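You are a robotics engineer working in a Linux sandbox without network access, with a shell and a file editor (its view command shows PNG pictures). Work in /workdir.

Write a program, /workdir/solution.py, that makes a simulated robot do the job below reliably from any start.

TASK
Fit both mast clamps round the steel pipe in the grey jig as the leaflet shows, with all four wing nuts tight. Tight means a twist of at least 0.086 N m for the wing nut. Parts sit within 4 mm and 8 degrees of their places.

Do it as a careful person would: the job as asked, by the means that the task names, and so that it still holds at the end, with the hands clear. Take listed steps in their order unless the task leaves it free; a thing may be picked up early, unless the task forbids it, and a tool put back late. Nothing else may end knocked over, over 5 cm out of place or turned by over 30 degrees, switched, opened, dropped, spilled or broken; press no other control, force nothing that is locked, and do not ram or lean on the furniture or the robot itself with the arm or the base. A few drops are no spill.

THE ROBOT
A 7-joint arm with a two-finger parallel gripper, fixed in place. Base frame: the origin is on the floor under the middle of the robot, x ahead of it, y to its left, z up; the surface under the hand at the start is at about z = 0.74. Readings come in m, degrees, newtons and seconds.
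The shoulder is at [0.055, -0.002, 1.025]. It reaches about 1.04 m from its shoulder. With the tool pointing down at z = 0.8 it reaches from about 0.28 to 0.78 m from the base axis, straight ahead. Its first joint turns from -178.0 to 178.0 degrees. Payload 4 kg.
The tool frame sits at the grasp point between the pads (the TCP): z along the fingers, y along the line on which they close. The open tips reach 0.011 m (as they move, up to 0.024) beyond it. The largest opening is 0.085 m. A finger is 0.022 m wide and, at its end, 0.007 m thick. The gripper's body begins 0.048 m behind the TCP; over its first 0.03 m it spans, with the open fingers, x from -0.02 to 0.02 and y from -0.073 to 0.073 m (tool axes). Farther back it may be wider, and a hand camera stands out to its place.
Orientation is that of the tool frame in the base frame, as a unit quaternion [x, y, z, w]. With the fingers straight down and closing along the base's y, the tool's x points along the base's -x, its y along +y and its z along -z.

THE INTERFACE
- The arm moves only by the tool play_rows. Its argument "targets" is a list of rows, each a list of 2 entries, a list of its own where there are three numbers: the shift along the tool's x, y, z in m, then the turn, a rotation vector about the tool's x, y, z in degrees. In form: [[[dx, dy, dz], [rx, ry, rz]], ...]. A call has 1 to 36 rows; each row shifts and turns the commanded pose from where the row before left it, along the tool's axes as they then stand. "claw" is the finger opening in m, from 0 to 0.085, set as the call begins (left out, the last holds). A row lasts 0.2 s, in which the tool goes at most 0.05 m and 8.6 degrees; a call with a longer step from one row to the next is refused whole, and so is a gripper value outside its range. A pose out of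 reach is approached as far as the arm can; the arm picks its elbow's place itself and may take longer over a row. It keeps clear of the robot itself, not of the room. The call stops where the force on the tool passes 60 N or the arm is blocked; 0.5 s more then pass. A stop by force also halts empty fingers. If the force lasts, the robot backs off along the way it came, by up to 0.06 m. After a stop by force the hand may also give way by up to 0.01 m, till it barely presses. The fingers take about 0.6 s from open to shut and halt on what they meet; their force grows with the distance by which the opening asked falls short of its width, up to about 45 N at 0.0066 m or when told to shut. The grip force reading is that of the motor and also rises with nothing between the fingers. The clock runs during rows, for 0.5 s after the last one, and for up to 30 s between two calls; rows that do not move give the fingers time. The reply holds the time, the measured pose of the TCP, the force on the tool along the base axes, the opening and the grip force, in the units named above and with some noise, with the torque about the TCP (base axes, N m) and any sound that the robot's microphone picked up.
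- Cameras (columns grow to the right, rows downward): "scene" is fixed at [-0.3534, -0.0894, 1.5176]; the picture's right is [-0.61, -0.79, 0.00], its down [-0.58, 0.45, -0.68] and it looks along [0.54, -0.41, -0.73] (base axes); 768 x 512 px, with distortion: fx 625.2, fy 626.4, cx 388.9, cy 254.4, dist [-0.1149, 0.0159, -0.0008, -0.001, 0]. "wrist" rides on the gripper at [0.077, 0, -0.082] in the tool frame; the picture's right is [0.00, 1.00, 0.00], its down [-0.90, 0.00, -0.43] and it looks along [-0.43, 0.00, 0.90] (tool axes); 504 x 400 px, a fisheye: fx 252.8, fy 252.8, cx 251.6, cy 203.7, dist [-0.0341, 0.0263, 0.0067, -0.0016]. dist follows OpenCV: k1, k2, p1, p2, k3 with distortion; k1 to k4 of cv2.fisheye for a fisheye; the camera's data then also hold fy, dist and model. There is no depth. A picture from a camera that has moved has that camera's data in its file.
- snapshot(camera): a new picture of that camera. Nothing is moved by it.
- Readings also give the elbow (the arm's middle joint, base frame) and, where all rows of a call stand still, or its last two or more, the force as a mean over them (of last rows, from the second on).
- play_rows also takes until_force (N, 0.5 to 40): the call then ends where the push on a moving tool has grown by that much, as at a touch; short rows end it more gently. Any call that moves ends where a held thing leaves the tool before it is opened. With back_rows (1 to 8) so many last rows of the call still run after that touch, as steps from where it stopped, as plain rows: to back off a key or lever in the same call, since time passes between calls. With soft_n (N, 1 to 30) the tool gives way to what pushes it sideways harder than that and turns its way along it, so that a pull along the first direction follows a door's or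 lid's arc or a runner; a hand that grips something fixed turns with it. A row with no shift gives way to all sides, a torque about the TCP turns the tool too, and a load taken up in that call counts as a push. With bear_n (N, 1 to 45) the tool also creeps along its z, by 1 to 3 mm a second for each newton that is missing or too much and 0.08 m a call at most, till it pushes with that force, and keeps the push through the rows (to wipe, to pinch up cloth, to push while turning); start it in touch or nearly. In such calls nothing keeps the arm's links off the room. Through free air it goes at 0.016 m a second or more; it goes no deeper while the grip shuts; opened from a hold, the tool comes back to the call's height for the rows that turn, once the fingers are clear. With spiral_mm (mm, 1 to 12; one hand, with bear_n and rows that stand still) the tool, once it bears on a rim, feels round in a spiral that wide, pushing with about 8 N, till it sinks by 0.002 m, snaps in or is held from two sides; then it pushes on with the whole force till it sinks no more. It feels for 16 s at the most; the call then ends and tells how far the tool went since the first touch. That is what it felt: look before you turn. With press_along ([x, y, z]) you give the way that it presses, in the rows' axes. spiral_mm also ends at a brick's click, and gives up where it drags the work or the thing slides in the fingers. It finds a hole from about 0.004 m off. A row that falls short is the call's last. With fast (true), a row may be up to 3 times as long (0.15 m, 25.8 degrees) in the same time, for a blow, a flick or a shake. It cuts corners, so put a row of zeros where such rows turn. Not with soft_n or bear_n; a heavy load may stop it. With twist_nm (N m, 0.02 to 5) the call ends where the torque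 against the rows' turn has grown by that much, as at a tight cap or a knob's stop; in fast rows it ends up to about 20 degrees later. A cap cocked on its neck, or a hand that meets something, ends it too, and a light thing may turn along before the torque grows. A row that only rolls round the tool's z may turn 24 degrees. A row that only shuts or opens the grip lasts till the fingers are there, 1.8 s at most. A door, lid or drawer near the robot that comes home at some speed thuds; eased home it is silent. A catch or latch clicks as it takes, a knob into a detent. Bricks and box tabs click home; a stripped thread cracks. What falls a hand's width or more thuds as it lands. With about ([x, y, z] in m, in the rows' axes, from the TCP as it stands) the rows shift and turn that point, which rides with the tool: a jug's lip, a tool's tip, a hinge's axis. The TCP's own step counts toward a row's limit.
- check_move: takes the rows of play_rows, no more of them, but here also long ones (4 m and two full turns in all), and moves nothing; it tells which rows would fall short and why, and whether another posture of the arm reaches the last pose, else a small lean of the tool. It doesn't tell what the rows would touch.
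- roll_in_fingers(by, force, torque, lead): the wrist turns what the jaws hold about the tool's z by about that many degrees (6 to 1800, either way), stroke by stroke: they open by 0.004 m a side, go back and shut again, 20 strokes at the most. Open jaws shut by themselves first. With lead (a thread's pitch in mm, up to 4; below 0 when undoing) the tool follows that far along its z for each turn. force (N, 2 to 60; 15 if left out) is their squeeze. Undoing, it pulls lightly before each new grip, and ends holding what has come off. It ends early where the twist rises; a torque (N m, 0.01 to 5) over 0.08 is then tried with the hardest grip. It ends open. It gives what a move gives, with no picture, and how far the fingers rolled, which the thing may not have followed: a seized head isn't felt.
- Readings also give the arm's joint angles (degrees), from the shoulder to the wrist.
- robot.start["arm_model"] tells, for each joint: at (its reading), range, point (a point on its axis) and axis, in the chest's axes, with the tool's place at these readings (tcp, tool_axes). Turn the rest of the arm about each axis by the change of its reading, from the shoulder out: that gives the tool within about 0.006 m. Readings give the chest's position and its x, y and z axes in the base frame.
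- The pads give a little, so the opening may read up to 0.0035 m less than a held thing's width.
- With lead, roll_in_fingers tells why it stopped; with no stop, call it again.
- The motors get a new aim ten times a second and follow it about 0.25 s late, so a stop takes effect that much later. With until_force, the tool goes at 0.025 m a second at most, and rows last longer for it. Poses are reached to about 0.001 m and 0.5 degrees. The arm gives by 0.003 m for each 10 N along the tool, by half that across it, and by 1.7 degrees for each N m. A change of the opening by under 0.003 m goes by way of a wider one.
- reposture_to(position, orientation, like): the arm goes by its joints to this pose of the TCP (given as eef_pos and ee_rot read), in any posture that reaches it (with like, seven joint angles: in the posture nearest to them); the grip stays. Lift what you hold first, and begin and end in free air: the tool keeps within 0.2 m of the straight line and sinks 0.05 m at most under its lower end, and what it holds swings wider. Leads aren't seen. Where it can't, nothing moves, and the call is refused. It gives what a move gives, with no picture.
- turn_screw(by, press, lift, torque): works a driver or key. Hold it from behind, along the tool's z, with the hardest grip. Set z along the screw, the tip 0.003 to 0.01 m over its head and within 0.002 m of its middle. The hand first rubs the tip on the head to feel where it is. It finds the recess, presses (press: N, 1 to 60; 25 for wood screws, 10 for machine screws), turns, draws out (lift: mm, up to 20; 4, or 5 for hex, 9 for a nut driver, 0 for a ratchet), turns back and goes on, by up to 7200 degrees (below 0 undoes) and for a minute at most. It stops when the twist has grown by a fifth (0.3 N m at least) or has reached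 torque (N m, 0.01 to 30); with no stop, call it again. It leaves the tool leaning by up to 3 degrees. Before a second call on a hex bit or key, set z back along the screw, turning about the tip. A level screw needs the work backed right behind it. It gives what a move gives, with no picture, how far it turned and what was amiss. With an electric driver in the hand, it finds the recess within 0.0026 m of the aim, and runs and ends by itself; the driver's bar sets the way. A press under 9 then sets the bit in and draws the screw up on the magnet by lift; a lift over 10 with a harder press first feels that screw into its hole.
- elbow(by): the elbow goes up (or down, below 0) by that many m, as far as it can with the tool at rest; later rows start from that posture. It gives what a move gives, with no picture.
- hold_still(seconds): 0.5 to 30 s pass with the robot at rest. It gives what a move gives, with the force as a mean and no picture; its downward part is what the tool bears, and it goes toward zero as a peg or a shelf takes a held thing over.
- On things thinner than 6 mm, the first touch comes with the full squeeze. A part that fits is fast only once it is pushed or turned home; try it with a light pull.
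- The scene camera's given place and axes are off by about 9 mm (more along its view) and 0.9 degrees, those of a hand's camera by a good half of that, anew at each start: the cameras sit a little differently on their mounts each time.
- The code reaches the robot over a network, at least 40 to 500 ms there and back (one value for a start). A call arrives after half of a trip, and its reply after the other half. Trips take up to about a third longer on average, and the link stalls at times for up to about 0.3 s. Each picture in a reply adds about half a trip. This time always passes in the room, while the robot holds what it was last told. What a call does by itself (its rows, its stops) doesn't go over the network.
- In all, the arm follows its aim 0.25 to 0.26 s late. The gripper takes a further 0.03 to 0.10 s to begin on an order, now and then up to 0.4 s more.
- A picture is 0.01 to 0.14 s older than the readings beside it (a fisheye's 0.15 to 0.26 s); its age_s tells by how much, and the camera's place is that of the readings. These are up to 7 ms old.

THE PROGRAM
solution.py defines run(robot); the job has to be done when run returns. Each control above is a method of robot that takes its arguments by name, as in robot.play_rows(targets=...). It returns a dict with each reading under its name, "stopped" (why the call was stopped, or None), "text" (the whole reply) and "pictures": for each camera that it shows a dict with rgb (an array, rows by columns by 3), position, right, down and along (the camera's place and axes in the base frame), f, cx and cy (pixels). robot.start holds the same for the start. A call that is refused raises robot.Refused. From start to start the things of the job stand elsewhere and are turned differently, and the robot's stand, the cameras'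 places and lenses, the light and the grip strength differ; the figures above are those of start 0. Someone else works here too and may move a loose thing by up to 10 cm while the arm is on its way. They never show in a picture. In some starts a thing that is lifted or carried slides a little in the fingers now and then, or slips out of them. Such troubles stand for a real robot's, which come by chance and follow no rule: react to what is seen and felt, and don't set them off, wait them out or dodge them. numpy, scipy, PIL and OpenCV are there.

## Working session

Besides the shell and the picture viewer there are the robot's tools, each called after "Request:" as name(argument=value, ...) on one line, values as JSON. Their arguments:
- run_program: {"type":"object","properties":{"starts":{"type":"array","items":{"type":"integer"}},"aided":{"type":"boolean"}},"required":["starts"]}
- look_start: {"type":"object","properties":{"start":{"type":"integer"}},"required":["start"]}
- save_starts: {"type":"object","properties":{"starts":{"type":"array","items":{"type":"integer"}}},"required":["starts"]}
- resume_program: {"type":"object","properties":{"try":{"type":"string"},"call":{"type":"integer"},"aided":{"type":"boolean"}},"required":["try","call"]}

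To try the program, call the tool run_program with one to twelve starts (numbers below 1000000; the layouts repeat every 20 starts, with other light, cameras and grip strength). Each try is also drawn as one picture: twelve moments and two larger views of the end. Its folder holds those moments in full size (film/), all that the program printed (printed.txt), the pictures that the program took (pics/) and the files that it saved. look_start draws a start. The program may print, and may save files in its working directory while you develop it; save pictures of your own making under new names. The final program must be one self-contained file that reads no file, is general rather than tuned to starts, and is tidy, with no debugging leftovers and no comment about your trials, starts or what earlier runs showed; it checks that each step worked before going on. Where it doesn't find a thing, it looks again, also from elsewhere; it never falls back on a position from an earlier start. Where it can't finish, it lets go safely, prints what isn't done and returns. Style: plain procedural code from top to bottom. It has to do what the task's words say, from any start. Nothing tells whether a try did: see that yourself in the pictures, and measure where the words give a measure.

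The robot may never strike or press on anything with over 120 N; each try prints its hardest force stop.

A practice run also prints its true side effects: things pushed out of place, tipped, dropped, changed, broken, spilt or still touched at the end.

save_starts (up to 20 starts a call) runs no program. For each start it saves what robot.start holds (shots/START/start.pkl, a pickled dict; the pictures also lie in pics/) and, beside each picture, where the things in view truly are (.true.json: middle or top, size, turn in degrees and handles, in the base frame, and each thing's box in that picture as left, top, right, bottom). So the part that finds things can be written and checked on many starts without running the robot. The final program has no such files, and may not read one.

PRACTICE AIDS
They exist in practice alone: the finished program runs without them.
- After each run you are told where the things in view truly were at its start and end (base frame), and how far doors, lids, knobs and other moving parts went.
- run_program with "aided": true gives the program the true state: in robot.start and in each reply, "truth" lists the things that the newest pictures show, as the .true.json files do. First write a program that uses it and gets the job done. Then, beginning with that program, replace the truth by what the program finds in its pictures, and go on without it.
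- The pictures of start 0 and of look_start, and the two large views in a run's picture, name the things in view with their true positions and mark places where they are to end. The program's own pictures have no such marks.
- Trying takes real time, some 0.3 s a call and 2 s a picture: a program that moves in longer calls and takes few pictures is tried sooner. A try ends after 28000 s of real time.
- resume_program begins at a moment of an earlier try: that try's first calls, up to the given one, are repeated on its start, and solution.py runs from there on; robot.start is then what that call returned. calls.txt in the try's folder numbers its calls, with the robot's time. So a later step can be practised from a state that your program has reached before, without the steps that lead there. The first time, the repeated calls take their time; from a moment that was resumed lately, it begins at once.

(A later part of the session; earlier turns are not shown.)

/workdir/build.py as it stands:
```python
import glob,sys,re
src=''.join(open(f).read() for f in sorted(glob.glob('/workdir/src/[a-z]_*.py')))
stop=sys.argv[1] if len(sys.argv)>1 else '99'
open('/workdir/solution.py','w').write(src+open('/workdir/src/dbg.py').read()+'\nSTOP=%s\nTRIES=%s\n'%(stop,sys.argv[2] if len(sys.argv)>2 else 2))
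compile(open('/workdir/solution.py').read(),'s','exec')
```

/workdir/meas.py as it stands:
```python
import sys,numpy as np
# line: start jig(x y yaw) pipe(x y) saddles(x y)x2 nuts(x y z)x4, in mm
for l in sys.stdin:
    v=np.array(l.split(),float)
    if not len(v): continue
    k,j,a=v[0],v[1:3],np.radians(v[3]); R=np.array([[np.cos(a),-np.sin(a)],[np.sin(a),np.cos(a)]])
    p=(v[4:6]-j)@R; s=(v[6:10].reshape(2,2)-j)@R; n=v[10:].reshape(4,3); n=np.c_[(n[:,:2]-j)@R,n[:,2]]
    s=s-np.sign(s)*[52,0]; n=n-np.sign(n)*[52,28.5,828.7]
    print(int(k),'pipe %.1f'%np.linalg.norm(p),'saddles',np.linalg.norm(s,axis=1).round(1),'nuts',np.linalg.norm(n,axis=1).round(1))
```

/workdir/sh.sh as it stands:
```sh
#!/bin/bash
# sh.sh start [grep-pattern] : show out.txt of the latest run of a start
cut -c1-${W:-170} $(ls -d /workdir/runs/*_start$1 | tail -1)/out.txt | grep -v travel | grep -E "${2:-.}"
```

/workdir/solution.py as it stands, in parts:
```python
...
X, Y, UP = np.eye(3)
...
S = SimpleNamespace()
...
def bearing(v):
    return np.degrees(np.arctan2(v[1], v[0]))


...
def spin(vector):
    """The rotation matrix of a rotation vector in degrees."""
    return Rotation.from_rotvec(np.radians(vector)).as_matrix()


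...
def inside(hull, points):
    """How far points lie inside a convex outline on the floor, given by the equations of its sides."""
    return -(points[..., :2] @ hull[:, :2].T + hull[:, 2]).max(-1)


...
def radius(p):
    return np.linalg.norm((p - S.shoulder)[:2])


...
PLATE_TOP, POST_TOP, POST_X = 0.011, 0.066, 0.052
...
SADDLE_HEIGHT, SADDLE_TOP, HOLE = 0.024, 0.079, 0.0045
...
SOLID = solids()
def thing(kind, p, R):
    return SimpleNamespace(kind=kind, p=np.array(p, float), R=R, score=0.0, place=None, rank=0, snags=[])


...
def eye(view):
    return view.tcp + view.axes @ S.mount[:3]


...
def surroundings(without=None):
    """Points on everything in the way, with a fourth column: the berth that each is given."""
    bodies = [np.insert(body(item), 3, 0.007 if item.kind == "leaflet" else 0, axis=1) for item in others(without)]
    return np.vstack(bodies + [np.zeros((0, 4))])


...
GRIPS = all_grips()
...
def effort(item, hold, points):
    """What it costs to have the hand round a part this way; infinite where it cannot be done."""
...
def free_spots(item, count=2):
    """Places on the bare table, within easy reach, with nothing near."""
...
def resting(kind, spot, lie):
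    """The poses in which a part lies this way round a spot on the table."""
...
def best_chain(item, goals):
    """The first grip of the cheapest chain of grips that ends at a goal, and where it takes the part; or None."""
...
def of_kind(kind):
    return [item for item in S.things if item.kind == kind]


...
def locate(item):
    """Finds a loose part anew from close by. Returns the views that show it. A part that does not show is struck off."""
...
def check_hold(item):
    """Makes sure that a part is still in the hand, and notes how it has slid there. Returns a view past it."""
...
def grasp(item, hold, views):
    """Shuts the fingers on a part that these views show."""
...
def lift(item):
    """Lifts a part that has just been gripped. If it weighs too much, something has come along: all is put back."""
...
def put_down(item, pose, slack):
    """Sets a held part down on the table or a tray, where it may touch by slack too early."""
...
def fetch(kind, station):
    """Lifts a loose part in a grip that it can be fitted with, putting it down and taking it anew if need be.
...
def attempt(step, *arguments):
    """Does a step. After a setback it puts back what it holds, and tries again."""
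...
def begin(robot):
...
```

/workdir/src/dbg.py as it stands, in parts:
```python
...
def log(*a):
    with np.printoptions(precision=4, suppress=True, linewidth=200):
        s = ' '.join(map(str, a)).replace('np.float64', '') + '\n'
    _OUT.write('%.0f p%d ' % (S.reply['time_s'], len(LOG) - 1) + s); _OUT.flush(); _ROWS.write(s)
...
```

View /workdir/runs/043_start123/film.png

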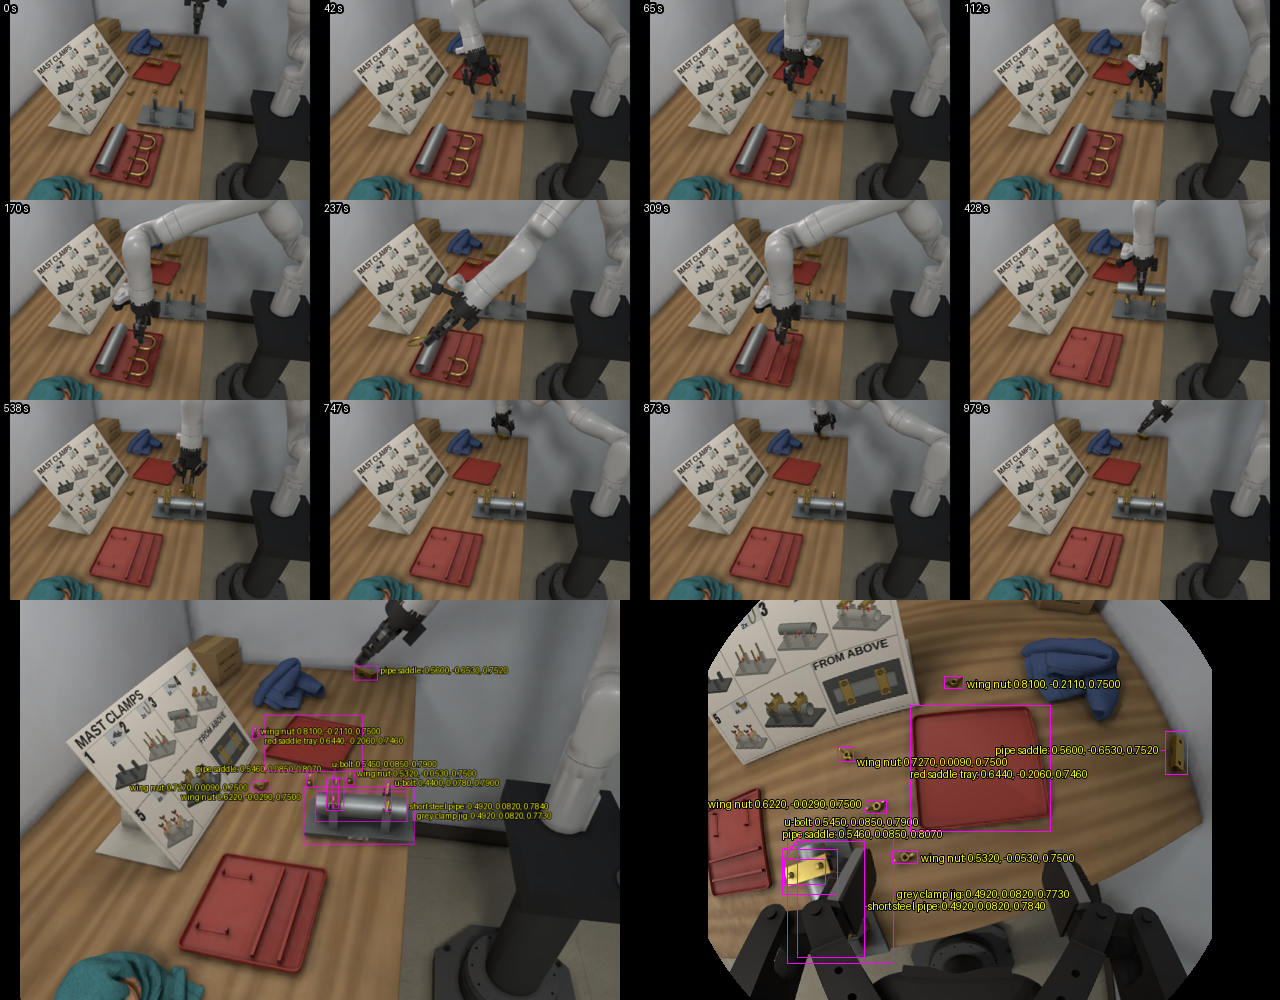

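```bash
cd /workdir; cat > src/test_edge.py <<'E'


def goals_for(kind, station):
    return [thing(kind, S.jig.p + S.jig.R @ [station * POST_X, 0, SADDLE_TOP], S.jig.R @ spin(yaw * UP)) for yaw in (90, -90)]
def to_edge(yaws):
    item = S.held
    S.leeway = 0.048
    pts = surroundings(item)
    for yaw in yaws:
        for y in (-0.653, -0.648, -0.643, -0.635):
            for flip in (0, 180):
                pose = thing('saddle', np.array([0.56, y, S.table - SOLID['saddle'][:, 2].min()]), spin((yaw + flip) * UP))
                if effort(pose, item.hold, pts) < np.inf:
                    log('PLACING', yaw, y, inside(S.space, pose.p))
                    put_down(item, pose, 0.02); S.leeway = 0.02; item.rank = -5
                    return True
    log('CANNOT PLACE')
    put_down(item, item, np.inf)
def leaned_grip(yaws):
    item = min(of_kind('saddle'), key=lambda t: t.rank + radius(t.p))
    views = locate(item)
    S.leeway = 0.048
    goals = [thing('saddle', np.array([0.56, y, S.table - SOLID['saddle'][:, 2].min()]), spin((yaw + flip) * UP)) for yaw in yaws for flip in (0, 180) for y in (-0.653,)]
    finals = [h.final for h in GRIPS['saddle']]
    for h in GRIPS['saddle']: h.final = True
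    c = best_chain(item, goals)
    for h, f in zip(GRIPS['saddle'], finals): h.final = f
    log('STAGE', c and (c[0].width, c[2]))
    if not c: return True
    grasp(item, c[0], views); lift(item); check_hold(item); put_down(item, c[1], 0.01); item.rank = -5
    S.leeway = 0.02
    if not c[2]: return leaned_grip(yaws)
    log('PLACED', item.p, bearing(item.R[:, 0]))
def take_back():
    item = fetch('saddle', 1)[0]
    log('RECOVERED', S.leeway)
    pts = surroundings(item)
    put_down(item, min(resting('saddle', free_spots(item)[0], np.eye(3)), key=lambda q: effort(q, item.hold, pts)), 0.02)
def _run(robot):
    begin(robot)
    attempt(survey)
    k = int(abs(robot.start['eef_pos'][0]) * 1e4) % 2
    for yaws in (((-39, -45, -55), (0,)), ((0,), (30, 45, 55)))[k]:
        attempt(leaned_grip, yaws)
        attempt(take_back)
    attempt(withdraw)
E
python build.py 99 3; cat src/test_edge.py >> solution.py; python -c "compile(open('solution.py').read(),'s','exec')"
```

```text
(no output)
```

Request:
run_program(starts=[63,123], aided=true)

```text
start 63: the program ran to its end; ended at 308 s after 194 calls; force stops 0; side effects: none; picture: runs/044_start63/film.png
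truly, at the start (base frame, m): grey clamp jig middle [0.54, 0.133, 0.773], turned -178.0 degrees; short steel pipe middle [0.693, 0.335, 0.77], turned -92.0 degrees; u-bolt middle [0.594, 0.389, 0.758], turned 178.0 degrees; pipe saddle middle [0.592, -0.389, 0.752], turned 91.0 degrees; u-bolt middle [0.591, 0.285, 0.758], turned 178.0 degrees; pipe saddle middle [0.673, -0.257, 0.756], turned -100.0 degrees; wing nut middle [0.622, -0.029, 0.75], turned -84.0 degrees; wing nut middle [0.81, -0.211, 0.75], turned 95.0 degrees; wing nut middle [0.5, -0.048, 0.75], turned -72.0 degrees; wing nut middle [0.727, 0.009, 0.75], turned -144.0 degrees; red saddle tray middle [0.644, -0.206, 0.746], turned -100.0 degrees
truly, at the end (base frame, m): grey clamp jig middle [0.54, 0.133, 0.773], turned -178.0 degrees; short steel pipe middle [0.693, 0.335, 0.77], turned -92.0 degrees; u-bolt middle [0.594, 0.389, 0.758], turned 178.0 degrees; pipe saddle middle [0.47, -0.361, 0.752], turned 94.0 degrees; u-bolt middle [0.591, 0.285, 0.758], turned 178.0 degrees; pipe saddle middle [0.673, -0.257, 0.756], turned -100.0 degrees; wing nut middle [0.622, -0.029, 0.75], turned -84.0 degrees; wing nut middle [0.81, -0.211, 0.75], turned 95.0 degrees; wing nut middle [0.5, -0.048, 0.75], turned -72.0 degrees; wing nut middle [0.727, 0.009, 0.75], turned -144.0 degrees; red saddle tray middle [0.644, -0.206, 0.746], turned -100.0 degrees

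start 123: the program ran to its end; ended at 344 s after 212 calls; force stops 0; side effects: none; picture: runs/044_start123/film.png
truly, at the start (base frame, m): grey clamp jig middle [0.54, 0.133, 0.773], turned -178.0 degrees; short steel pipe middle [0.693, 0.335, 0.77], turned -92.0 degrees; u-bolt middle [0.594, 0.389, 0.758], turned 178.0 degrees; pipe saddle middle [0.592, -0.389, 0.752], turned 91.0 degrees; u-bolt middle [0.591, 0.285, 0.758], turned 178.0 degrees; pipe saddle middle [0.673, -0.257, 0.756], turned -100.0 degrees; wing nut middle [0.622, -0.029, 0.75], turned -84.0 degrees; wing nut middle [0.81, -0.211, 0.75], turned 95.0 degrees; wing nut middle [0.5, -0.048, 0.75], turned -72.0 degrees; wing nut middle [0.727, 0.009, 0.75], turned -144.0 degrees; red saddle tray middle [0.644, -0.206, 0.746], turned -100.0 degrees
truly, at the end (base frame, m): grey clamp jig middle [0.54, 0.133, 0.773], turned -178.0 degrees; short steel pipe middle [0.693, 0.335, 0.77], turned -92.0 degrees; u-bolt middle [0.594, 0.389, 0.758], turned 178.0 degrees; pipe saddle middle [0.468, -0.37, 0.752], turned -42.0 degrees; u-bolt middle [0.591, 0.285, 0.758], turned 178.0 degrees; pipe saddle middle [0.673, -0.257, 0.756], turned -100.0 degrees; wing nut middle [0.622, -0.029, 0.75], turned -84.0 degrees; wing nut middle [0.81, -0.211, 0.75], turned 95.0 degrees; wing nut middle [0.5, -0.048, 0.75], turned -72.0 degrees; wing nut middle [0.727, 0.009, 0.75], turned -144.0 degrees; red saddle tray middle [0.644, -0.206, 0.746], turned -100.0 degrees
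```

```bash
cd /workdir; cp final_043.py solution.py; for k in 63 123; do echo == $k; ./sh.sh $k '##|STAGE|PLAC|RECOV|SETBACK|chosen|located|lowered|Trace|Error'; done
```

```text
== 63
0 p-1 ## survey ()
53 p10 ## leaned_grip ((-39, -45, -55),)
66 p12 located saddle [ 0.592  -0.3888  0.7639] [-0.   -0.04  1.  ] 0.82 [0.9  0.86] vs [ 0.  -0.3 -0.1] tilt 0
66 p12 STAGE (0.028, np.True_)
88 p14 lowered -0.6 [0.4, -0.7, 0.6]
91 p14 PLACED [ 0.5597 -0.6537  0.7638] -54.945289681527136
91 p14 ## take_back ()
105 p16 located saddle [ 0.5602 -0.6542  0.7638] [0.01 0.01 1.  ] 0.78 [0.94 0.9 ] vs [ 0.4  0.8 -0.2] tilt 0
105 p16 chosen saddle 0.0703 False False [-45.  73.   0.  37.  27.  50. 121.]
134 p18 lowered 0.8 [0.5, -0.5, 0.1]
145 p20 located saddle [ 0.4699 -0.3747  0.7644] [0.   0.01 1.  ] 0.77 [0.85 0.84] vs [-0.1  0.4  0.4] tilt 0
145 p20 chosen saddle 0.028 True True [-42.  50.   0.  82.   0.  49. -45.]
165 p22 RECOVERED 0.02
175 p22 lowered 0.1 [0.5, 0.3, -0.1]
178 p22 ## leaned_grip ((0,),)
185 p24 located saddle [ 0.4702 -0.3612  0.7634] [-0.   -0.08  1.  ] 0.83 [0.88 0.88] vs [ 0.2 -1.2 -0.6] tilt 0
185 p24 STAGE (0.082, np.True_)
218 p26 lowered 1.0 [0.0, 0.4, -0.3]
220 p26 PLACED [ 0.5595 -0.653   0.7653] 179.9229706537204
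220 p26 ## take_back ()
233 p28 located saddle [ 0.5598 -0.653   0.7645] [-0.    0.08  1.  ] 0.86 [0.92 0.91] vs [ 0.8 -0.9  0.5] tilt 0
233 p28 chosen saddle 0.082 True False [-45.  75.   0.  33.  24.  54. 124.]
269 p30 lowered -0.0 [0.0, -0.2, 0.4]
279 p32 located saddle [ 0.4698 -0.3712  0.7639] [ 0.01 -0.05  1.  ] 0.78 [0.89 0.9 ] vs [ 0.2  0.3 -0.1] tilt 0
279 p32 chosen saddle 0.028 True True [-44.  49.   0.  82.  -4.  49.   4.]
293 p34 RECOVERED 0.02
301 p34 lowered -0.0 [0.2, 0.6, 0.1]
304 p34 ## withdraw ()
== 123
0 p-1 ## survey ()
57 p10 ## leaned_grip ((0,),)
69 p12 located saddle [ 0.5918 -0.3887  0.7642] [ 0.   -0.04  1.  ] 0.82 [0.89 0.87] vs [-0.2 -0.2  0.2] tilt 0
69 p12 STAGE (0.082, np.True_)
100 p14 lowered -0.0 [-0.2, 0.1, 1.0]
103 p14 PLACED [ 0.5609 -0.654   0.7644] -0.28127357953175514
103 p14 ## take_back ()
114 p16 located saddle [ 0.5609 -0.6533  0.7639] [ 0.02 -0.07  1.  ] 0.85 [0.92 0.89] vs [ 0.1 -1.1 -0.1] tilt 0
114 p16 chosen saddle 0.082 True False [-45.  75.   0.  33.  23.  53. 124.]
147 p18 lowered 0.2 [-0.5, -0.3, 1.1]
158 p20 located saddle [ 0.4688 -0.3707  0.7644] [ 0.01 -0.    1.  ] 0.8 [0.87 0.92] vs [-0.1  0.2  0.4] tilt 0
158 p20 chosen saddle 0.028 True True [-42.  49.   0.  84.   0.  47.  -0.]
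175 p22 RECOVERED 0.02
184 p22 lowered -0.4 [-0.2, 0.1, 0.5]
187 p22 ## leaned_grip ((30, 45, 55),)
194 p24 located saddle [ 0.4678 -0.3696  0.7633] [-0.   -0.1   0.99] 0.81 [0.88 0.87] vs [-1.  -0.5 -0.6] tilt 0
194 p24 STAGE (0.082, np.True_)
231 p26 lowered 0.1 [0.4, -0.9, 0.6]
234 p26 PLACED [ 0.5598 -0.6528  0.7645] -149.76517819110805
234 p26 ## take_back ()
249 p28 located saddle [ 0.5603 -0.6532  0.7643] [-0.01  0.05  1.  ] 0.83 [0.91 0.88] vs [ 0.7 -0.6  0.3] tilt 0
249 p28 chosen saddle 0.0774 False False [-38.  78.   0.  37.  53.  55. -96.]
287 p30 lowered 0.2 [-0.2, 0.6, 0.7]
307 p32 located saddle [ 0.4715 -0.3732  0.764 ] [0.   0.06 1.  ] 0.8 [0.88 0.87] vs [-0.1 -0.5 -0. ] tilt 0
307 p32 chosen saddle 0.028 True True [-40.  50.   0.  80.   4.  51. -20.]
326 p34 RECOVERED 0.02
334 p34 lowered 0.9 [0.6, 0.5, 0.5]
337 p34 ## withdraw ()
```

View /workdir/runs/044_start123/film.png

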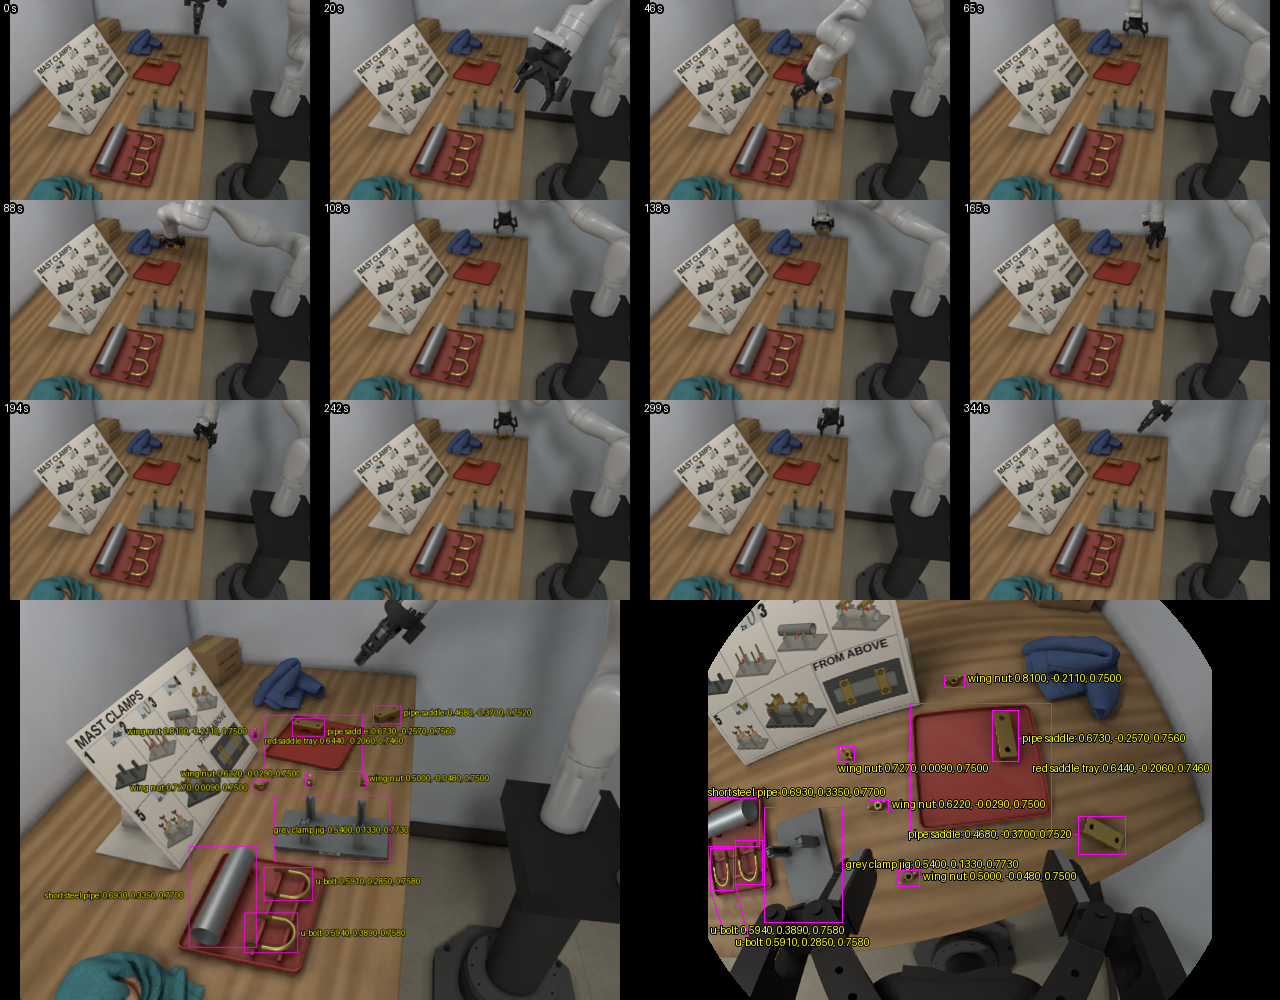

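```bash
cd /workdir; python final.py; cp solution.py final_045.py; rm -rf src_045; cp -r src src_045; diff final_043.py solution.py
```

```text
undefined set()
unused globals set()
long lines []
2041 lines
930a931,932
> # How far the hand may pass the outline of the bare table, which runs over 0.04 m within the table's edge.
> LEEWAYS = (0.02, 0.032, 0.044)
961c963
<     above = np.minimum(above, inside(S.space, corners) + 0.02).min(1) - margin + 0.0007
---
>     above = np.minimum(above, inside(S.space, corners) + S.leeway).min(1) - margin + 0.0007
1224,1226c1226,1235
<     """The next grip on a part, where to take it with that, and whether that is one of the goals."""
<     choice = makeshift(item) if len(item.snags) % 3 == 2 or toppled(item) else None
<     return choice or best_chain(item, goals) or makeshift(item) or (None, None, False)
---
>     """The next grip on a part, where to take it with that, and whether that is one of the goals.
>     Only where there is no other way may the hand go right up to the table's edge."""
>     for leeway in LEEWAYS:
>         S.leeway = leeway
>         choice = makeshift(item) if len(item.snags) % 3 == 2 or toppled(item) else None
>         choice = choice or best_chain(item, goals) or makeshift(item)
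>         if choice:
>             return choice
>     S.leeway = LEEWAYS[0]
>     return None, None, False
2005c2014
<     S.top = S.space = -UP[None]
---
>     S.top, S.space, S.leeway = -UP[None], -UP[None], LEEWAYS[0]
```

Request:
run_program(starts=[130,131,132,133,134,135,136,137,138,139])

```text
start 130: the program ran to its end; ended at 1799 s after 972 calls; force stops 0; side effects: none; picture: runs/045_start130/film.png
truly, at the start (base frame, m): grey clamp jig middle [0.591, -0.089, 0.773], turned 0.0 degrees; short steel pipe middle [0.672, 0.115, 0.77], turned -86.0 degrees; u-bolt middle [0.567, 0.16, 0.758], turned -176.0 degrees; pipe saddle middle [0.469, -0.253, 0.752], turned 42.0 degrees; u-bolt middle [0.575, 0.056, 0.758], turned -176.0 degrees; pipe saddle middle [0.677, -0.299, 0.752], turned -81.0 degrees; wing nut middle [0.576, -0.281, 0.75], turned -17.0 degrees; wing nut middle [0.426, -0.519, 0.75], turned 174.0 degrees; wing nut middle [0.466, -0.467, 0.75], turned 109.0 degrees; wing nut middle [0.572, -0.575, 0.75], turned 137.0 degrees; red saddle tray middle [0.627, -0.434, 0.746], turned -90.0 degrees
truly, at the end (base frame, m): grey clamp jig middle [0.591, -0.089, 0.773], turned 0.0 degrees; short steel pipe middle [0.591, -0.089, 0.784], turned 180.0 degrees; u-bolt middle [0.539, -0.089, 0.79], turned 179.0 degrees; pipe saddle middle [0.644, -0.089, 0.807], turned 0.0 degrees; u-bolt middle [0.643, -0.089, 0.79], turned 0.0 degrees; pipe saddle middle [0.539, -0.089, 0.807], turned 180.0 degrees; wing nut middle [0.643, -0.061, 0.829], turned -171.0 degrees; wing nut middle [0.539, -0.061, 0.829], turned -10.0 degrees; wing nut middle [0.643, -0.118, 0.828], turned -129.0 degrees; wing nut middle [0.538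, -0.118, 0.828], turned -136.0 degrees; red pipe tray middle [0.617, 0.111, 0.749], turned -86.0 degrees; mast clamps leaflet middle [0.847, -0.155, 0.873], turned -90.0 degrees; red saddle tray middle [0.627, -0.434, 0.746], turned -90.0 degrees
Setback: a move was stopped: stopped in row 11: the held thing left the tool; the commanded pose is now the measured one
Setback: a move was stopped: stopped in row 14: the held thing left the tool; the commanded pose is now the measured one
Setback: a move was stopped: stopped in row 1: the held thing left the tool; the commanded pose is now the measured one
Both clamps are fitted and tight.

start 131: the program ran to its end; ended at 1480 s after 910 calls; force stops 0; side effects: none; picture: runs/045_start131/film.png
truly, at the start (base frame, m): grey clamp jig middle [0.523, 0.005, 0.773], turned -18.0 degrees; short steel pipe middle [0.705, 0.076, 0.764], turned 85.0 degrees; u-bolt middle [0.594, 0.355, 0.758], turned -177.0 degrees; pipe saddle middle [0.788, -0.354, 0.752], turned -2.0 degrees; u-bolt middle [0.599, 0.251, 0.758], turned -177.0 degrees; pipe saddle middle [0.701, -0.166, 0.754], turned 177.0 degrees; wing nut middle [0.56, -0.395, 0.75], turned 125.0 degrees; wing nut middle [0.573, -0.231, 0.754], turned -113.0 degrees; wing nut middle [0.664, -0.372, 0.754], turned 24.0 degrees; wing nut middle [0.491, -0.167, 0.75], turned 177.0 degrees; red saddle tray middle [0.658, -0.28, 0.746], turned -90.0 degrees
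truly, at the end (base frame, m): grey clamp jig middle [0.523, 0.005, 0.773], turned -18.0 degrees; short steel pipe middle [0.524, 0.004, 0.784], turned -18.0 degrees; u-bolt middle [0.474, 0.021, 0.79], turned 162.0 degrees; pipe saddle middle [0.474, 0.021, 0.807], turned -18.0 degrees; u-bolt middle [0.573, -0.011, 0.79], turned 162.0 degrees; pipe saddle middle [0.573, -0.011, 0.807], turned 162.0 degrees; wing nut middle [0.564, -0.037, 0.829], turned 54.0 degrees; wing nut middle [0.582, 0.017, 0.828], turned 13.0 degrees; wing nut middle [0.483, 0.049, 0.828], turned -161.0 degrees; wing nut middle [0.465, -0.005, 0.829], turned -145.0 degrees; red saddle tray middle [0.658, -0.28, 0.746], turned -90.0 degrees; mast clamps leaflet middle [0.894, -0.018, 0.873], turned -92.0 degrees
Setback: the fingers missed the nut
Both clamps are fitted and tight.

start 132: the program ran to its end; ended at 1355 s after 816 calls; force stops 0; side effects: none; picture: runs/045_start132/film.png
truly, at the start (base frame, m): grey clamp jig middle [0.437, 0.195, 0.773], turned -56.0 degrees; short steel pipe middle [0.593, 0.471, 0.77], turned -95.0 degrees; u-bolt middle [0.498, 0.532, 0.758], turned 175.0 degrees; pipe saddle middle [0.625, 0.095, 0.752], turned 22.0 degrees; u-bolt middle [0.488, 0.428, 0.758], turned 175.0 degrees; pipe saddle middle [0.592, -0.14, 0.756], turned -123.0 degrees; wing nut middle [0.64, 0.248, 0.75], turned 27.0 degrees; wing nut middle [0.619, 0.196, 0.75], turned 129.0 degrees; wing nut middle [0.676, -0.063, 0.75], turned -73.0 degrees; wing nut middle [0.572, 0.051, 0.75], turned 85.0 degrees; red saddle tray middle [0.558, -0.08, 0.746], turned -90.0 degrees; blue shorts middle [0.682, -0.309, 0.772]
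truly, at the end (base frame, m): grey clamp jig middle [0.437, 0.195, 0.773], turned -55.0 degrees; short steel pipe middle [0.438, 0.194, 0.784], turned 124.0 degrees; u-bolt middle [0.408, 0.238, 0.79], turned -57.0 degrees; pipe saddle middle [0.408, 0.238, 0.807], turned 124.0 degrees; u-bolt middle [0.467, 0.152, 0.79], turned -56.0 degrees; pipe saddle middle [0.467, 0.152, 0.807], turned 124.0 degrees; wing nut middle [0.432, 0.254, 0.828], turned -115.0 degrees; wing nut middle [0.491, 0.168, 0.828], turned 41.0 degrees; wing nut middle [0.443, 0.137, 0.829], turned -111.0 degrees; wing nut middle [0.385, 0.223, 0.829], turned 67.0 degrees; mast clamps leaflet middle [0.796, 0.297, 0.873], turned -96.0 degrees; red saddle tray middle [0.558, -0.08, 0.746], turned -90.0 degrees; red pipe tray middle [0.539, 0.476, 0.749], turned -95.0 degrees
Setback: the nut has moved
Both clamps are fitted and tight.

start 133: the program ran to its end; ended at 1632 s after 851 calls; force stops 0; side effects: none; picture: runs/045_start133/film.png
truly, at the start (base frame, m): grey clamp jig middle [0.531, 0.1, 0.773], turned -163.0 degrees; short steel pipe middle [0.671, 0.427, 0.77], turned -89.0 degrees; u-bolt middle [0.57, 0.477, 0.758], turned -179.0 degrees; pipe saddle middle [0.623, -0.121, 0.756], turned -10.0 degrees; u-bolt middle [0.572, 0.373, 0.758], turned -179.0 degrees; pipe saddle middle [0.438, -0.138, 0.752], turned 2.0 degrees; wing nut middle [0.72, 0.22, 0.75], turned -89.0 degrees; wing nut middle [0.724, -0.206, 0.75], turned 33.0 degrees; wing nut middle [0.637, -0.216, 0.754], turned 61.0 degrees; wing nut middle [0.463, -0.039, 0.75], turned -104.0 degrees; red saddle tray middle [0.608, -0.13, 0.746], turned -90.0 degrees; blue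 shorts middle [0.732, -0.359, 0.772]; mast clamps leaflet middle [0.846, 0.164, 0.873], turned -92.0 degrees
truly, at the end (base frame, m): grey clamp jig middle [0.531, 0.1, 0.773], turned -163.0 degrees; short steel pipe middle [0.531, 0.1, 0.784], turned -163.0 degrees; u-bolt middle [0.481, 0.085, 0.79], turned -164.0 degrees; pipe saddle middle [0.482, 0.085, 0.807], turned 17.0 degrees; u-bolt middle [0.581, 0.115, 0.79], turned -164.0 degrees; pipe saddle middle [0.581, 0.114, 0.807], turned 17.0 degrees; wing nut middle [0.473, 0.112, 0.829], turned 43.0 degrees; wing nut middle [0.589, 0.087, 0.828], turned 86.0 degrees; wing nut middle [0.489, 0.057, 0.828], turned 68.0 degrees; wing nut middle [0.573, 0.141, 0.829], turned -174.0 degrees; red saddle tray middle [0.608, -0.13, 0.746], turned -90.0 degrees; mast clamps leaflet middle [0.846, 0.164, 0.873], turned -92.0 degrees
Setback: the nut has moved
Both clamps are fitted and tight.

start 134: the program ran to its end; ended at 1346 s after 798 calls; force stops 0; side effects: none; picture: runs/045_start134/film.png
truly, at the start (base frame, m): grey clamp jig middle [0.318, 0.356, 0.773], turned 131.0 degrees; short steel pipe middle [0.092, 0.527, 0.764], turned 151.0 degrees; u-bolt middle [0.126, 0.684, 0.758], turned -135.0 degrees; pipe saddle middle [0.423, 0.236, 0.754], turned 143.0 degrees; u-bolt middle [0.2, 0.61, 0.758], turned -135.0 degrees; pipe saddle middle [0.678, 0.309, 0.755], turned 131.0 degrees; wing nut middle [0.66, 0.211, 0.754], turned -115.0 degrees; wing nut middle [0.641, 0.098, 0.75], turned -141.0 degrees; wing nut middle [0.51, 0.369, 0.75], turned 82.0 degrees; wing nut middle [0.488, 0.206, 0.75], turned -14.0 degrees; red saddle tray middle [0.593, 0.267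, 0.746], turned -45.0 degrees
truly, at the end (base frame, m): grey clamp jig middle [0.318, 0.356, 0.773], turned 131.0 degrees; short steel pipe middle [0.317, 0.356, 0.784], turned 131.0 degrees; u-bolt middle [0.351, 0.316, 0.79], turned 130.0 degrees; pipe saddle middle [0.283, 0.395, 0.807], turned 131.0 degrees; u-bolt middle [0.284, 0.395, 0.79], turned 130.0 degrees; pipe saddle middle [0.351, 0.316, 0.807], turned 131.0 degrees; wing nut middle [0.373, 0.334, 0.829], turned -77.0 degrees; wing nut middle [0.329, 0.298, 0.829], turned 56.0 degrees; wing nut middle [0.305, 0.413, 0.829], turned 117.0 degrees; wing nut middle [0.261, 0.376, 0.828], turned 57.0 degrees; red saddle tray middle [0.593, 0.267, 0.746], turned -45.0 degrees; mast clamps leaflet middle [0.58, 0.614, 0.873], turned -47.0 degrees
Both clamps are fitted and tight.

start 135: the program ran to its end; ended at 1444 s after 827 calls; force stops 0; side effects: none; picture: runs/045_start135/film.png
truly, at the start (base frame, m): grey clamp jig middle [0.655, 0.048, 0.773], turned -6.0 degrees; short steel pipe middle [0.798, 0.281, 0.77], turned -73.0 degrees; u-bolt middle [0.686, 0.302, 0.758], turned -163.0 degrees; pipe saddle middle [0.595, -0.252, 0.752], turned -44.0 degrees; u-bolt middle [0.716, 0.203, 0.758], turned -163.0 degrees; pipe saddle middle [0.621, -0.437, 0.752], turned 42.0 degrees; wing nut middle [0.862, -0.118, 0.75], turned 82.0 degrees; wing nut middle [0.729, -0.234, 0.754], turned 83.0 degrees; wing nut middle [0.638, -0.073, 0.75], turned 31.0 degrees; wing nut middle [0.577, -0.166, 0.75], turned -115.0 degrees
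truly, at the end (base frame, m): grey clamp jig middle [0.655, 0.048, 0.773], turned -6.0 degrees; short steel pipe middle [0.655, 0.048, 0.784], turned 174.0 degrees; u-bolt middle [0.603, 0.054, 0.79], turned -7.0 degrees; pipe saddle middle [0.707, 0.043, 0.807], turned -6.0 degrees; u-bolt middle [0.707, 0.043, 0.79], turned -7.0 degrees; pipe saddle middle [0.604, 0.054, 0.807], turned 174.0 degrees; wing nut middle [0.6, 0.026, 0.829], turned 119.0 degrees; wing nut middle [0.607, 0.083, 0.828], turned 31.0 degrees; wing nut middle [0.704, 0.016, 0.829], turned 61.0 degrees; wing nut middle [0.71, 0.073, 0.828], turned 20.0 degrees; red pipe tray middle [0.746, 0.266, 0.749], turned -73.0 degrees
Setback: the fingers missed the saddle
Both clamps are fitted and tight.

start 136: the program ran to its end; ended at 1738 s after 838 calls; force stops 0; side effects: none; picture: runs/045_start136/film.png
truly, at the start (base frame, m): grey clamp jig middle [0.466, 0.215, 0.773], turned 113.0 degrees; short steel pipe middle [0.615, 0.463, 0.77], turned -93.0 degrees; u-bolt middle [0.516, 0.519, 0.758], turned 177.0 degrees; pipe saddle middle [0.585, -0.081, 0.756], turned 158.0 degrees; u-bolt middle [0.512, 0.415, 0.758], turned 177.0 degrees; pipe saddle middle [0.402, -0.162, 0.752], turned 27.0 degrees; wing nut middle [0.605, -0.171, 0.754], turned -142.0 degrees; wing nut middle [0.696, -0.029, 0.75], turned 57.0 degrees; wing nut middle [0.646, 0.119, 0.75], turned 82.0 degrees; wing nut middle [0.413, -0.004, 0.75], turned 146.0 degrees; red pipe tray middle [0.56, 0.465, 0.749], turned -93.0 degrees
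truly, at the end (base frame, m): grey clamp jig middle [0.382, 0.208, 0.773], turned 117.0 degrees; short steel pipe middle [0.381, 0.21, 0.784], turned -63.0 degrees; u-bolt middle [0.406, 0.162, 0.79], turned 116.0 degrees; pipe saddle middle [0.406, 0.162, 0.807], turned 117.0 degrees; u-bolt middle [0.358, 0.255, 0.79], turned 117.0 degrees; pipe saddle middle [0.357, 0.255, 0.807], turned 117.0 degrees; wing nut middle [0.383, 0.268, 0.829], turned -1.0 degrees; wing nut middle [0.431, 0.175, 0.829], turned -6.0 degrees; wing nut middle [0.38, 0.149, 0.829], turned -133.0 degrees; wing nut middle [0.332, 0.242, 0.828], turned 48.0 degrees; mast clamps leaflet middle [0.789, 0.231, 0.873], turned -90.0 degrees; red saddle tray middle [0.558, -0.08, 0.746], turned -90.0 degrees; red pipe tray middle [0.56, 0.465, 0.749], turned -93.0 degrees
Setback: the jig does not show clearly
Both clamps are fitted and tight.

start 137: the program ran to its end; ended at 1697 s after 842 calls; force stops 0; side effects: none; picture: runs/045_start137/film.png
truly, at the start (base frame, m): grey clamp jig middle [0.534, -0.016, 0.773], turned -33.0 degrees; short steel pipe middle [0.649, 0.289, 0.77], turned -88.0 degrees; u-bolt middle [0.547, 0.337, 0.758], turned -178.0 degrees; pipe saddle middle [0.659, -0.304, 0.756], turned -70.0 degrees; u-bolt middle [0.551, 0.233, 0.758], turned -178.0 degrees; pipe saddle middle [0.432, -0.189, 0.752], turned 121.0 degrees; wing nut middle [0.691, -0.082, 0.75], turned -179.0 degrees; wing nut middle [0.471, -0.317, 0.75], turned -68.0 degrees; wing nut middle [0.681, -0.155, 0.75], turned -17.0 degrees; wing nut middle [0.747, -0.328, 0.75], turned 39.0 degrees; red pipe tray middle [0.595, 0.287, 0.749], turned -88.0 degrees
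truly, at the end (base frame, m): grey clamp jig middle [0.534, -0.016, 0.773], turned -33.0 degrees; short steel pipe middle [0.534, -0.016, 0.784], turned 146.0 degrees; u-bolt middle [0.491, 0.013, 0.79], turned -34.0 degrees; pipe saddle middle [0.491, 0.013, 0.807], turned -34.0 degrees; u-bolt middle [0.577, -0.045, 0.79], turned -34.0 degrees; pipe saddle middle [0.578, -0.045, 0.807], turned 146.0 degrees; wing nut middle [0.562, -0.067, 0.83], turned 111.0 degrees; wing nut middle [0.594, -0.02, 0.828], turned -165.0 degrees; wing nut middle [0.507, 0.037, 0.829], turned 32.0 degrees; wing nut middle [0.475, -0.01, 0.829], turned 143.0 degrees; red saddle tray middle [0.608, -0.28, 0.746], turned -90.0 degrees; mast clamps leaflet middle [0.842, -0.007, 0.873], turned -92.0 degrees
Both clamps are fitted and tight.

start 138: the program ran to its end; ended at 1078 s after 713 calls; force stops 0; side effects: none; picture: runs/045_start138/film.png
truly, at the start (base frame, m): grey clamp jig middle [0.593, -0.128, 0.773], turned -90.0 degrees; short steel pipe middle [0.642, 0.185, 0.77], turned -79.0 degrees; u-bolt middle [0.533, 0.217, 0.758], turned -169.0 degrees; pipe saddle middle [0.403, -0.372, 0.752], turned 31.0 degrees; u-bolt middle [0.553, 0.115, 0.758], turned -169.0 degrees; pipe saddle middle [0.623, -0.456, 0.756], turned 88.0 degrees; wing nut middle [0.522, 0.013, 0.75], turned 30.0 degrees; wing nut middle [0.76, -0.327, 0.75], turned 4.0 degrees; wing nut middle [0.47, -0.266, 0.75], turned 45.0 degrees; wing nut middle [0.482, -0.382, 0.75], turned 16.0 degrees; mast clamps leaflet middle [0.825, -0.06, 0.873], turned -89.0 degrees; red saddle tray middle [0.608, -0.38, 0.746], turned -90.0 degrees; red pipe tray middle [0.588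, 0.175, 0.749], turned -79.0 degrees
truly, at the end (base frame, m): 
Setback: a move was stopped: stopped in row 13: the held thing left the tool; the commanded pose is now the measured one
Setback: the fingers missed the saddle
Setback: a move was stopped: fell short
Setback: a move was stopped: the held thing left the tool; the commanded pose is now the measured one
Setback: the fingers missed the saddle
Setback: a move was stopped: stopped in row 5: the held thing left the tool; the commanded pose is now the measured one
Setback: a move was stopped: the held thing left the tool; the commanded pose is now the measured one
Setback: the fingers missed the saddle
Setback: the fingers missed the saddle
Setback: the saddle has moved
Setback: the saddle has moved
Setback: the fingers missed the saddle
Not done: set a saddle on a U-bolt; run a wing nut down; tighten a wing nut; make sure that a wing nut is still tight; look the assembly over

start 139: the program ran to its end; ended at 1417 s after 743 calls; force stops 0; side effects: none; picture: runs/045_start139/film.png
truly, at the start (base frame, m): grey clamp jig middle [0.514, -0.013, 0.773], turned 180.0 degrees; short steel pipe middle [0.662, 0.311, 0.77], turned -85.0 degrees; u-bolt middle [0.557, 0.353, 0.758], turned -175.0 degrees; pipe saddle middle [0.666, -0.185, 0.756], turned -90.0 degrees; u-bolt middle [0.566, 0.25, 0.758], turned -175.0 degrees; pipe saddle middle [0.494, -0.27, 0.752], turned 165.0 degrees; wing nut middle [0.704, 0.046, 0.75], turned 60.0 degrees; wing nut middle [0.593, -0.273, 0.754], turned -133.0 degrees; wing nut middle [0.695, -0.229, 0.754], turned -148.0 degrees; wing nut middle [0.591, -0.387, 0.75], turned 167.0 degrees; red pipe tray middle [0.607, 0.306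, 0.749], turned -85.0 degrees
truly, at the end (base frame, m): grey clamp jig middle [0.514, -0.013, 0.773], turned 180.0 degrees; short steel pipe middle [0.514, -0.013, 0.784], turned 179.0 degrees; u-bolt middle [0.462, -0.012, 0.79], turned 179.0 degrees; pipe saddle middle [0.463, -0.012, 0.807], turned -1.0 degrees; u-bolt middle [0.566, -0.013, 0.79], turned 179.0 degrees; pipe saddle middle [0.566, -0.013, 0.807], turned 179.0 degrees; wing nut middle [0.565, -0.04, 0.83], turned 140.0 degrees; wing nut middle [0.567, 0.017, 0.827], turned 22.0 degrees; wing nut middle [0.461, -0.041, 0.828], turned -68.0 degrees; wing nut middle [0.462, 0.016, 0.829], turned -157.0 degrees; red saddle tray middle [0.628, -0.23, 0.746], turned -90.0 degrees; mast clamps leaflet middle [0.846, 0.052, 0.873], turned -92.0 degrees
Both clamps are fitted and tight.
```

```bash
cd /workdir; python meas.py <<'E'
130 591 -89 0 591 -89 644 -89 539 -89 643 -61 829 539 -61 829 643 -118 828 538 -118 828
131 523 5 -18 524 4 474 21 573 -11 564 -37 829 582 17 828 483 49 828 465 -5 829
132 437 195 -55.5 438 194 408 238 467 152 432 254 828 491 168 828 443 137 829 385 223 829
133 531 100 -163 531 100 482 85 581 114 473 112 829 589 87 828 489 57 828 573 141 829
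134 318 356 131 317 356 283 395 351 316 373 334 829 329 298 829 305 413 829 261 376 828
135 655 48 -6 655 48 707 43 604 54 600 26 829 607 83 828 704 16 829 710 73 828
136 382 208 117 381 210 406 162 357 255 383 268 829 431 175 829 380 149 829 332 242 828
137 534 -16 -33.5 534 -16 491 13 578 -45 562 -67 830 594 -20 828 507 37 829 475 -10 829
139 514 -13 180 514 -13 463 -12 566 -13 565 -40 830 567 17 827 461 -41 828 462 16 829
E
ls runs/045_start138 runs/045_start138/film; ls runs/045_start138/pics | wc -l; wc -l runs/045_start138/calls.txt; sed -n 300,330p runs/045_start138/calls.txt | cut -c1-220
```

```text
130 pipe 0.0 saddles [1. 0.] nuts [0.6 0.6 0.9 1.3]
131 pipe 1.4 saddles [0.5 0.5] nuts [1.3 1.4 1.3 1.1]
132 pipe 1.4 saddles [0.5 0.6] nuts [1.2 1.3 1.  1.6]
133 pipe 0.0 saddles [0.8 1.2] nuts [0.3 1.2 1.1 1.6]
134 pipe 1.0 saddles [0.9 1.3] nuts [1.6 1.6 1.1 1.6]
135 pipe 0.0 saddles [0.5 0.9] nuts [1.  1.6 1.8 2.2]
136 pipe 2.2 saddles [0.5 1.5] nuts [1.1 0.5 0.5 1.4]
137 pipe 0.0 saddles [0.5 0.7] nuts [2.  1.5 0.9 1.1]
139 pipe 0.0 saddles [1.4 0. ] nuts [2.2 2.5 1.3 0.6]
runs/045_start138:
calls.txt
film
film.png
pics
printed.txt
solution.py

runs/045_start138/film:
00_0s.png
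01_44s.png
02_88s.png
03_135s.png
04_195s.png
05_272s.png
06_338s.png
07_473s.png
08_646s.png
09_800s.png
10_937s.png
11_1078s.png
282
713 runs/045_start138/calls.txt
300 421.3 s snapshot
301 423.4 s play_rows
302 424.2 s play_rows
303 424.3 s snapshot
304 434.7 s play_rows
305 435.5 s play_rows
306 435.6 s snapshot
307 436.7 s play_rows
308 437.7 s play_rows
309 438.7 s play_rows
310 440.9 s play_rows
311 441.9 s play_rows
312 443.2 s play_rows
313 444.6 s play_rows
314 446.2 s play_rows
315 447.8 s play_rows
316 448.9 s elbow
317 452.8 s play_rows
318 453.6 s play_rows
319 453.6 s snapshot
320 454.9 s elbow
321 456.8 s play_rows
322 457.5 s play_rows
323 457.6 s snapshot
324 459.8 s play_rows
325 460.6 s play_rows
326 460.6 s snapshot
327 464.9 s play_rows
328 465.7 s play_rows
329 465.7 s snapshot
330 472.5 s play_rows
```

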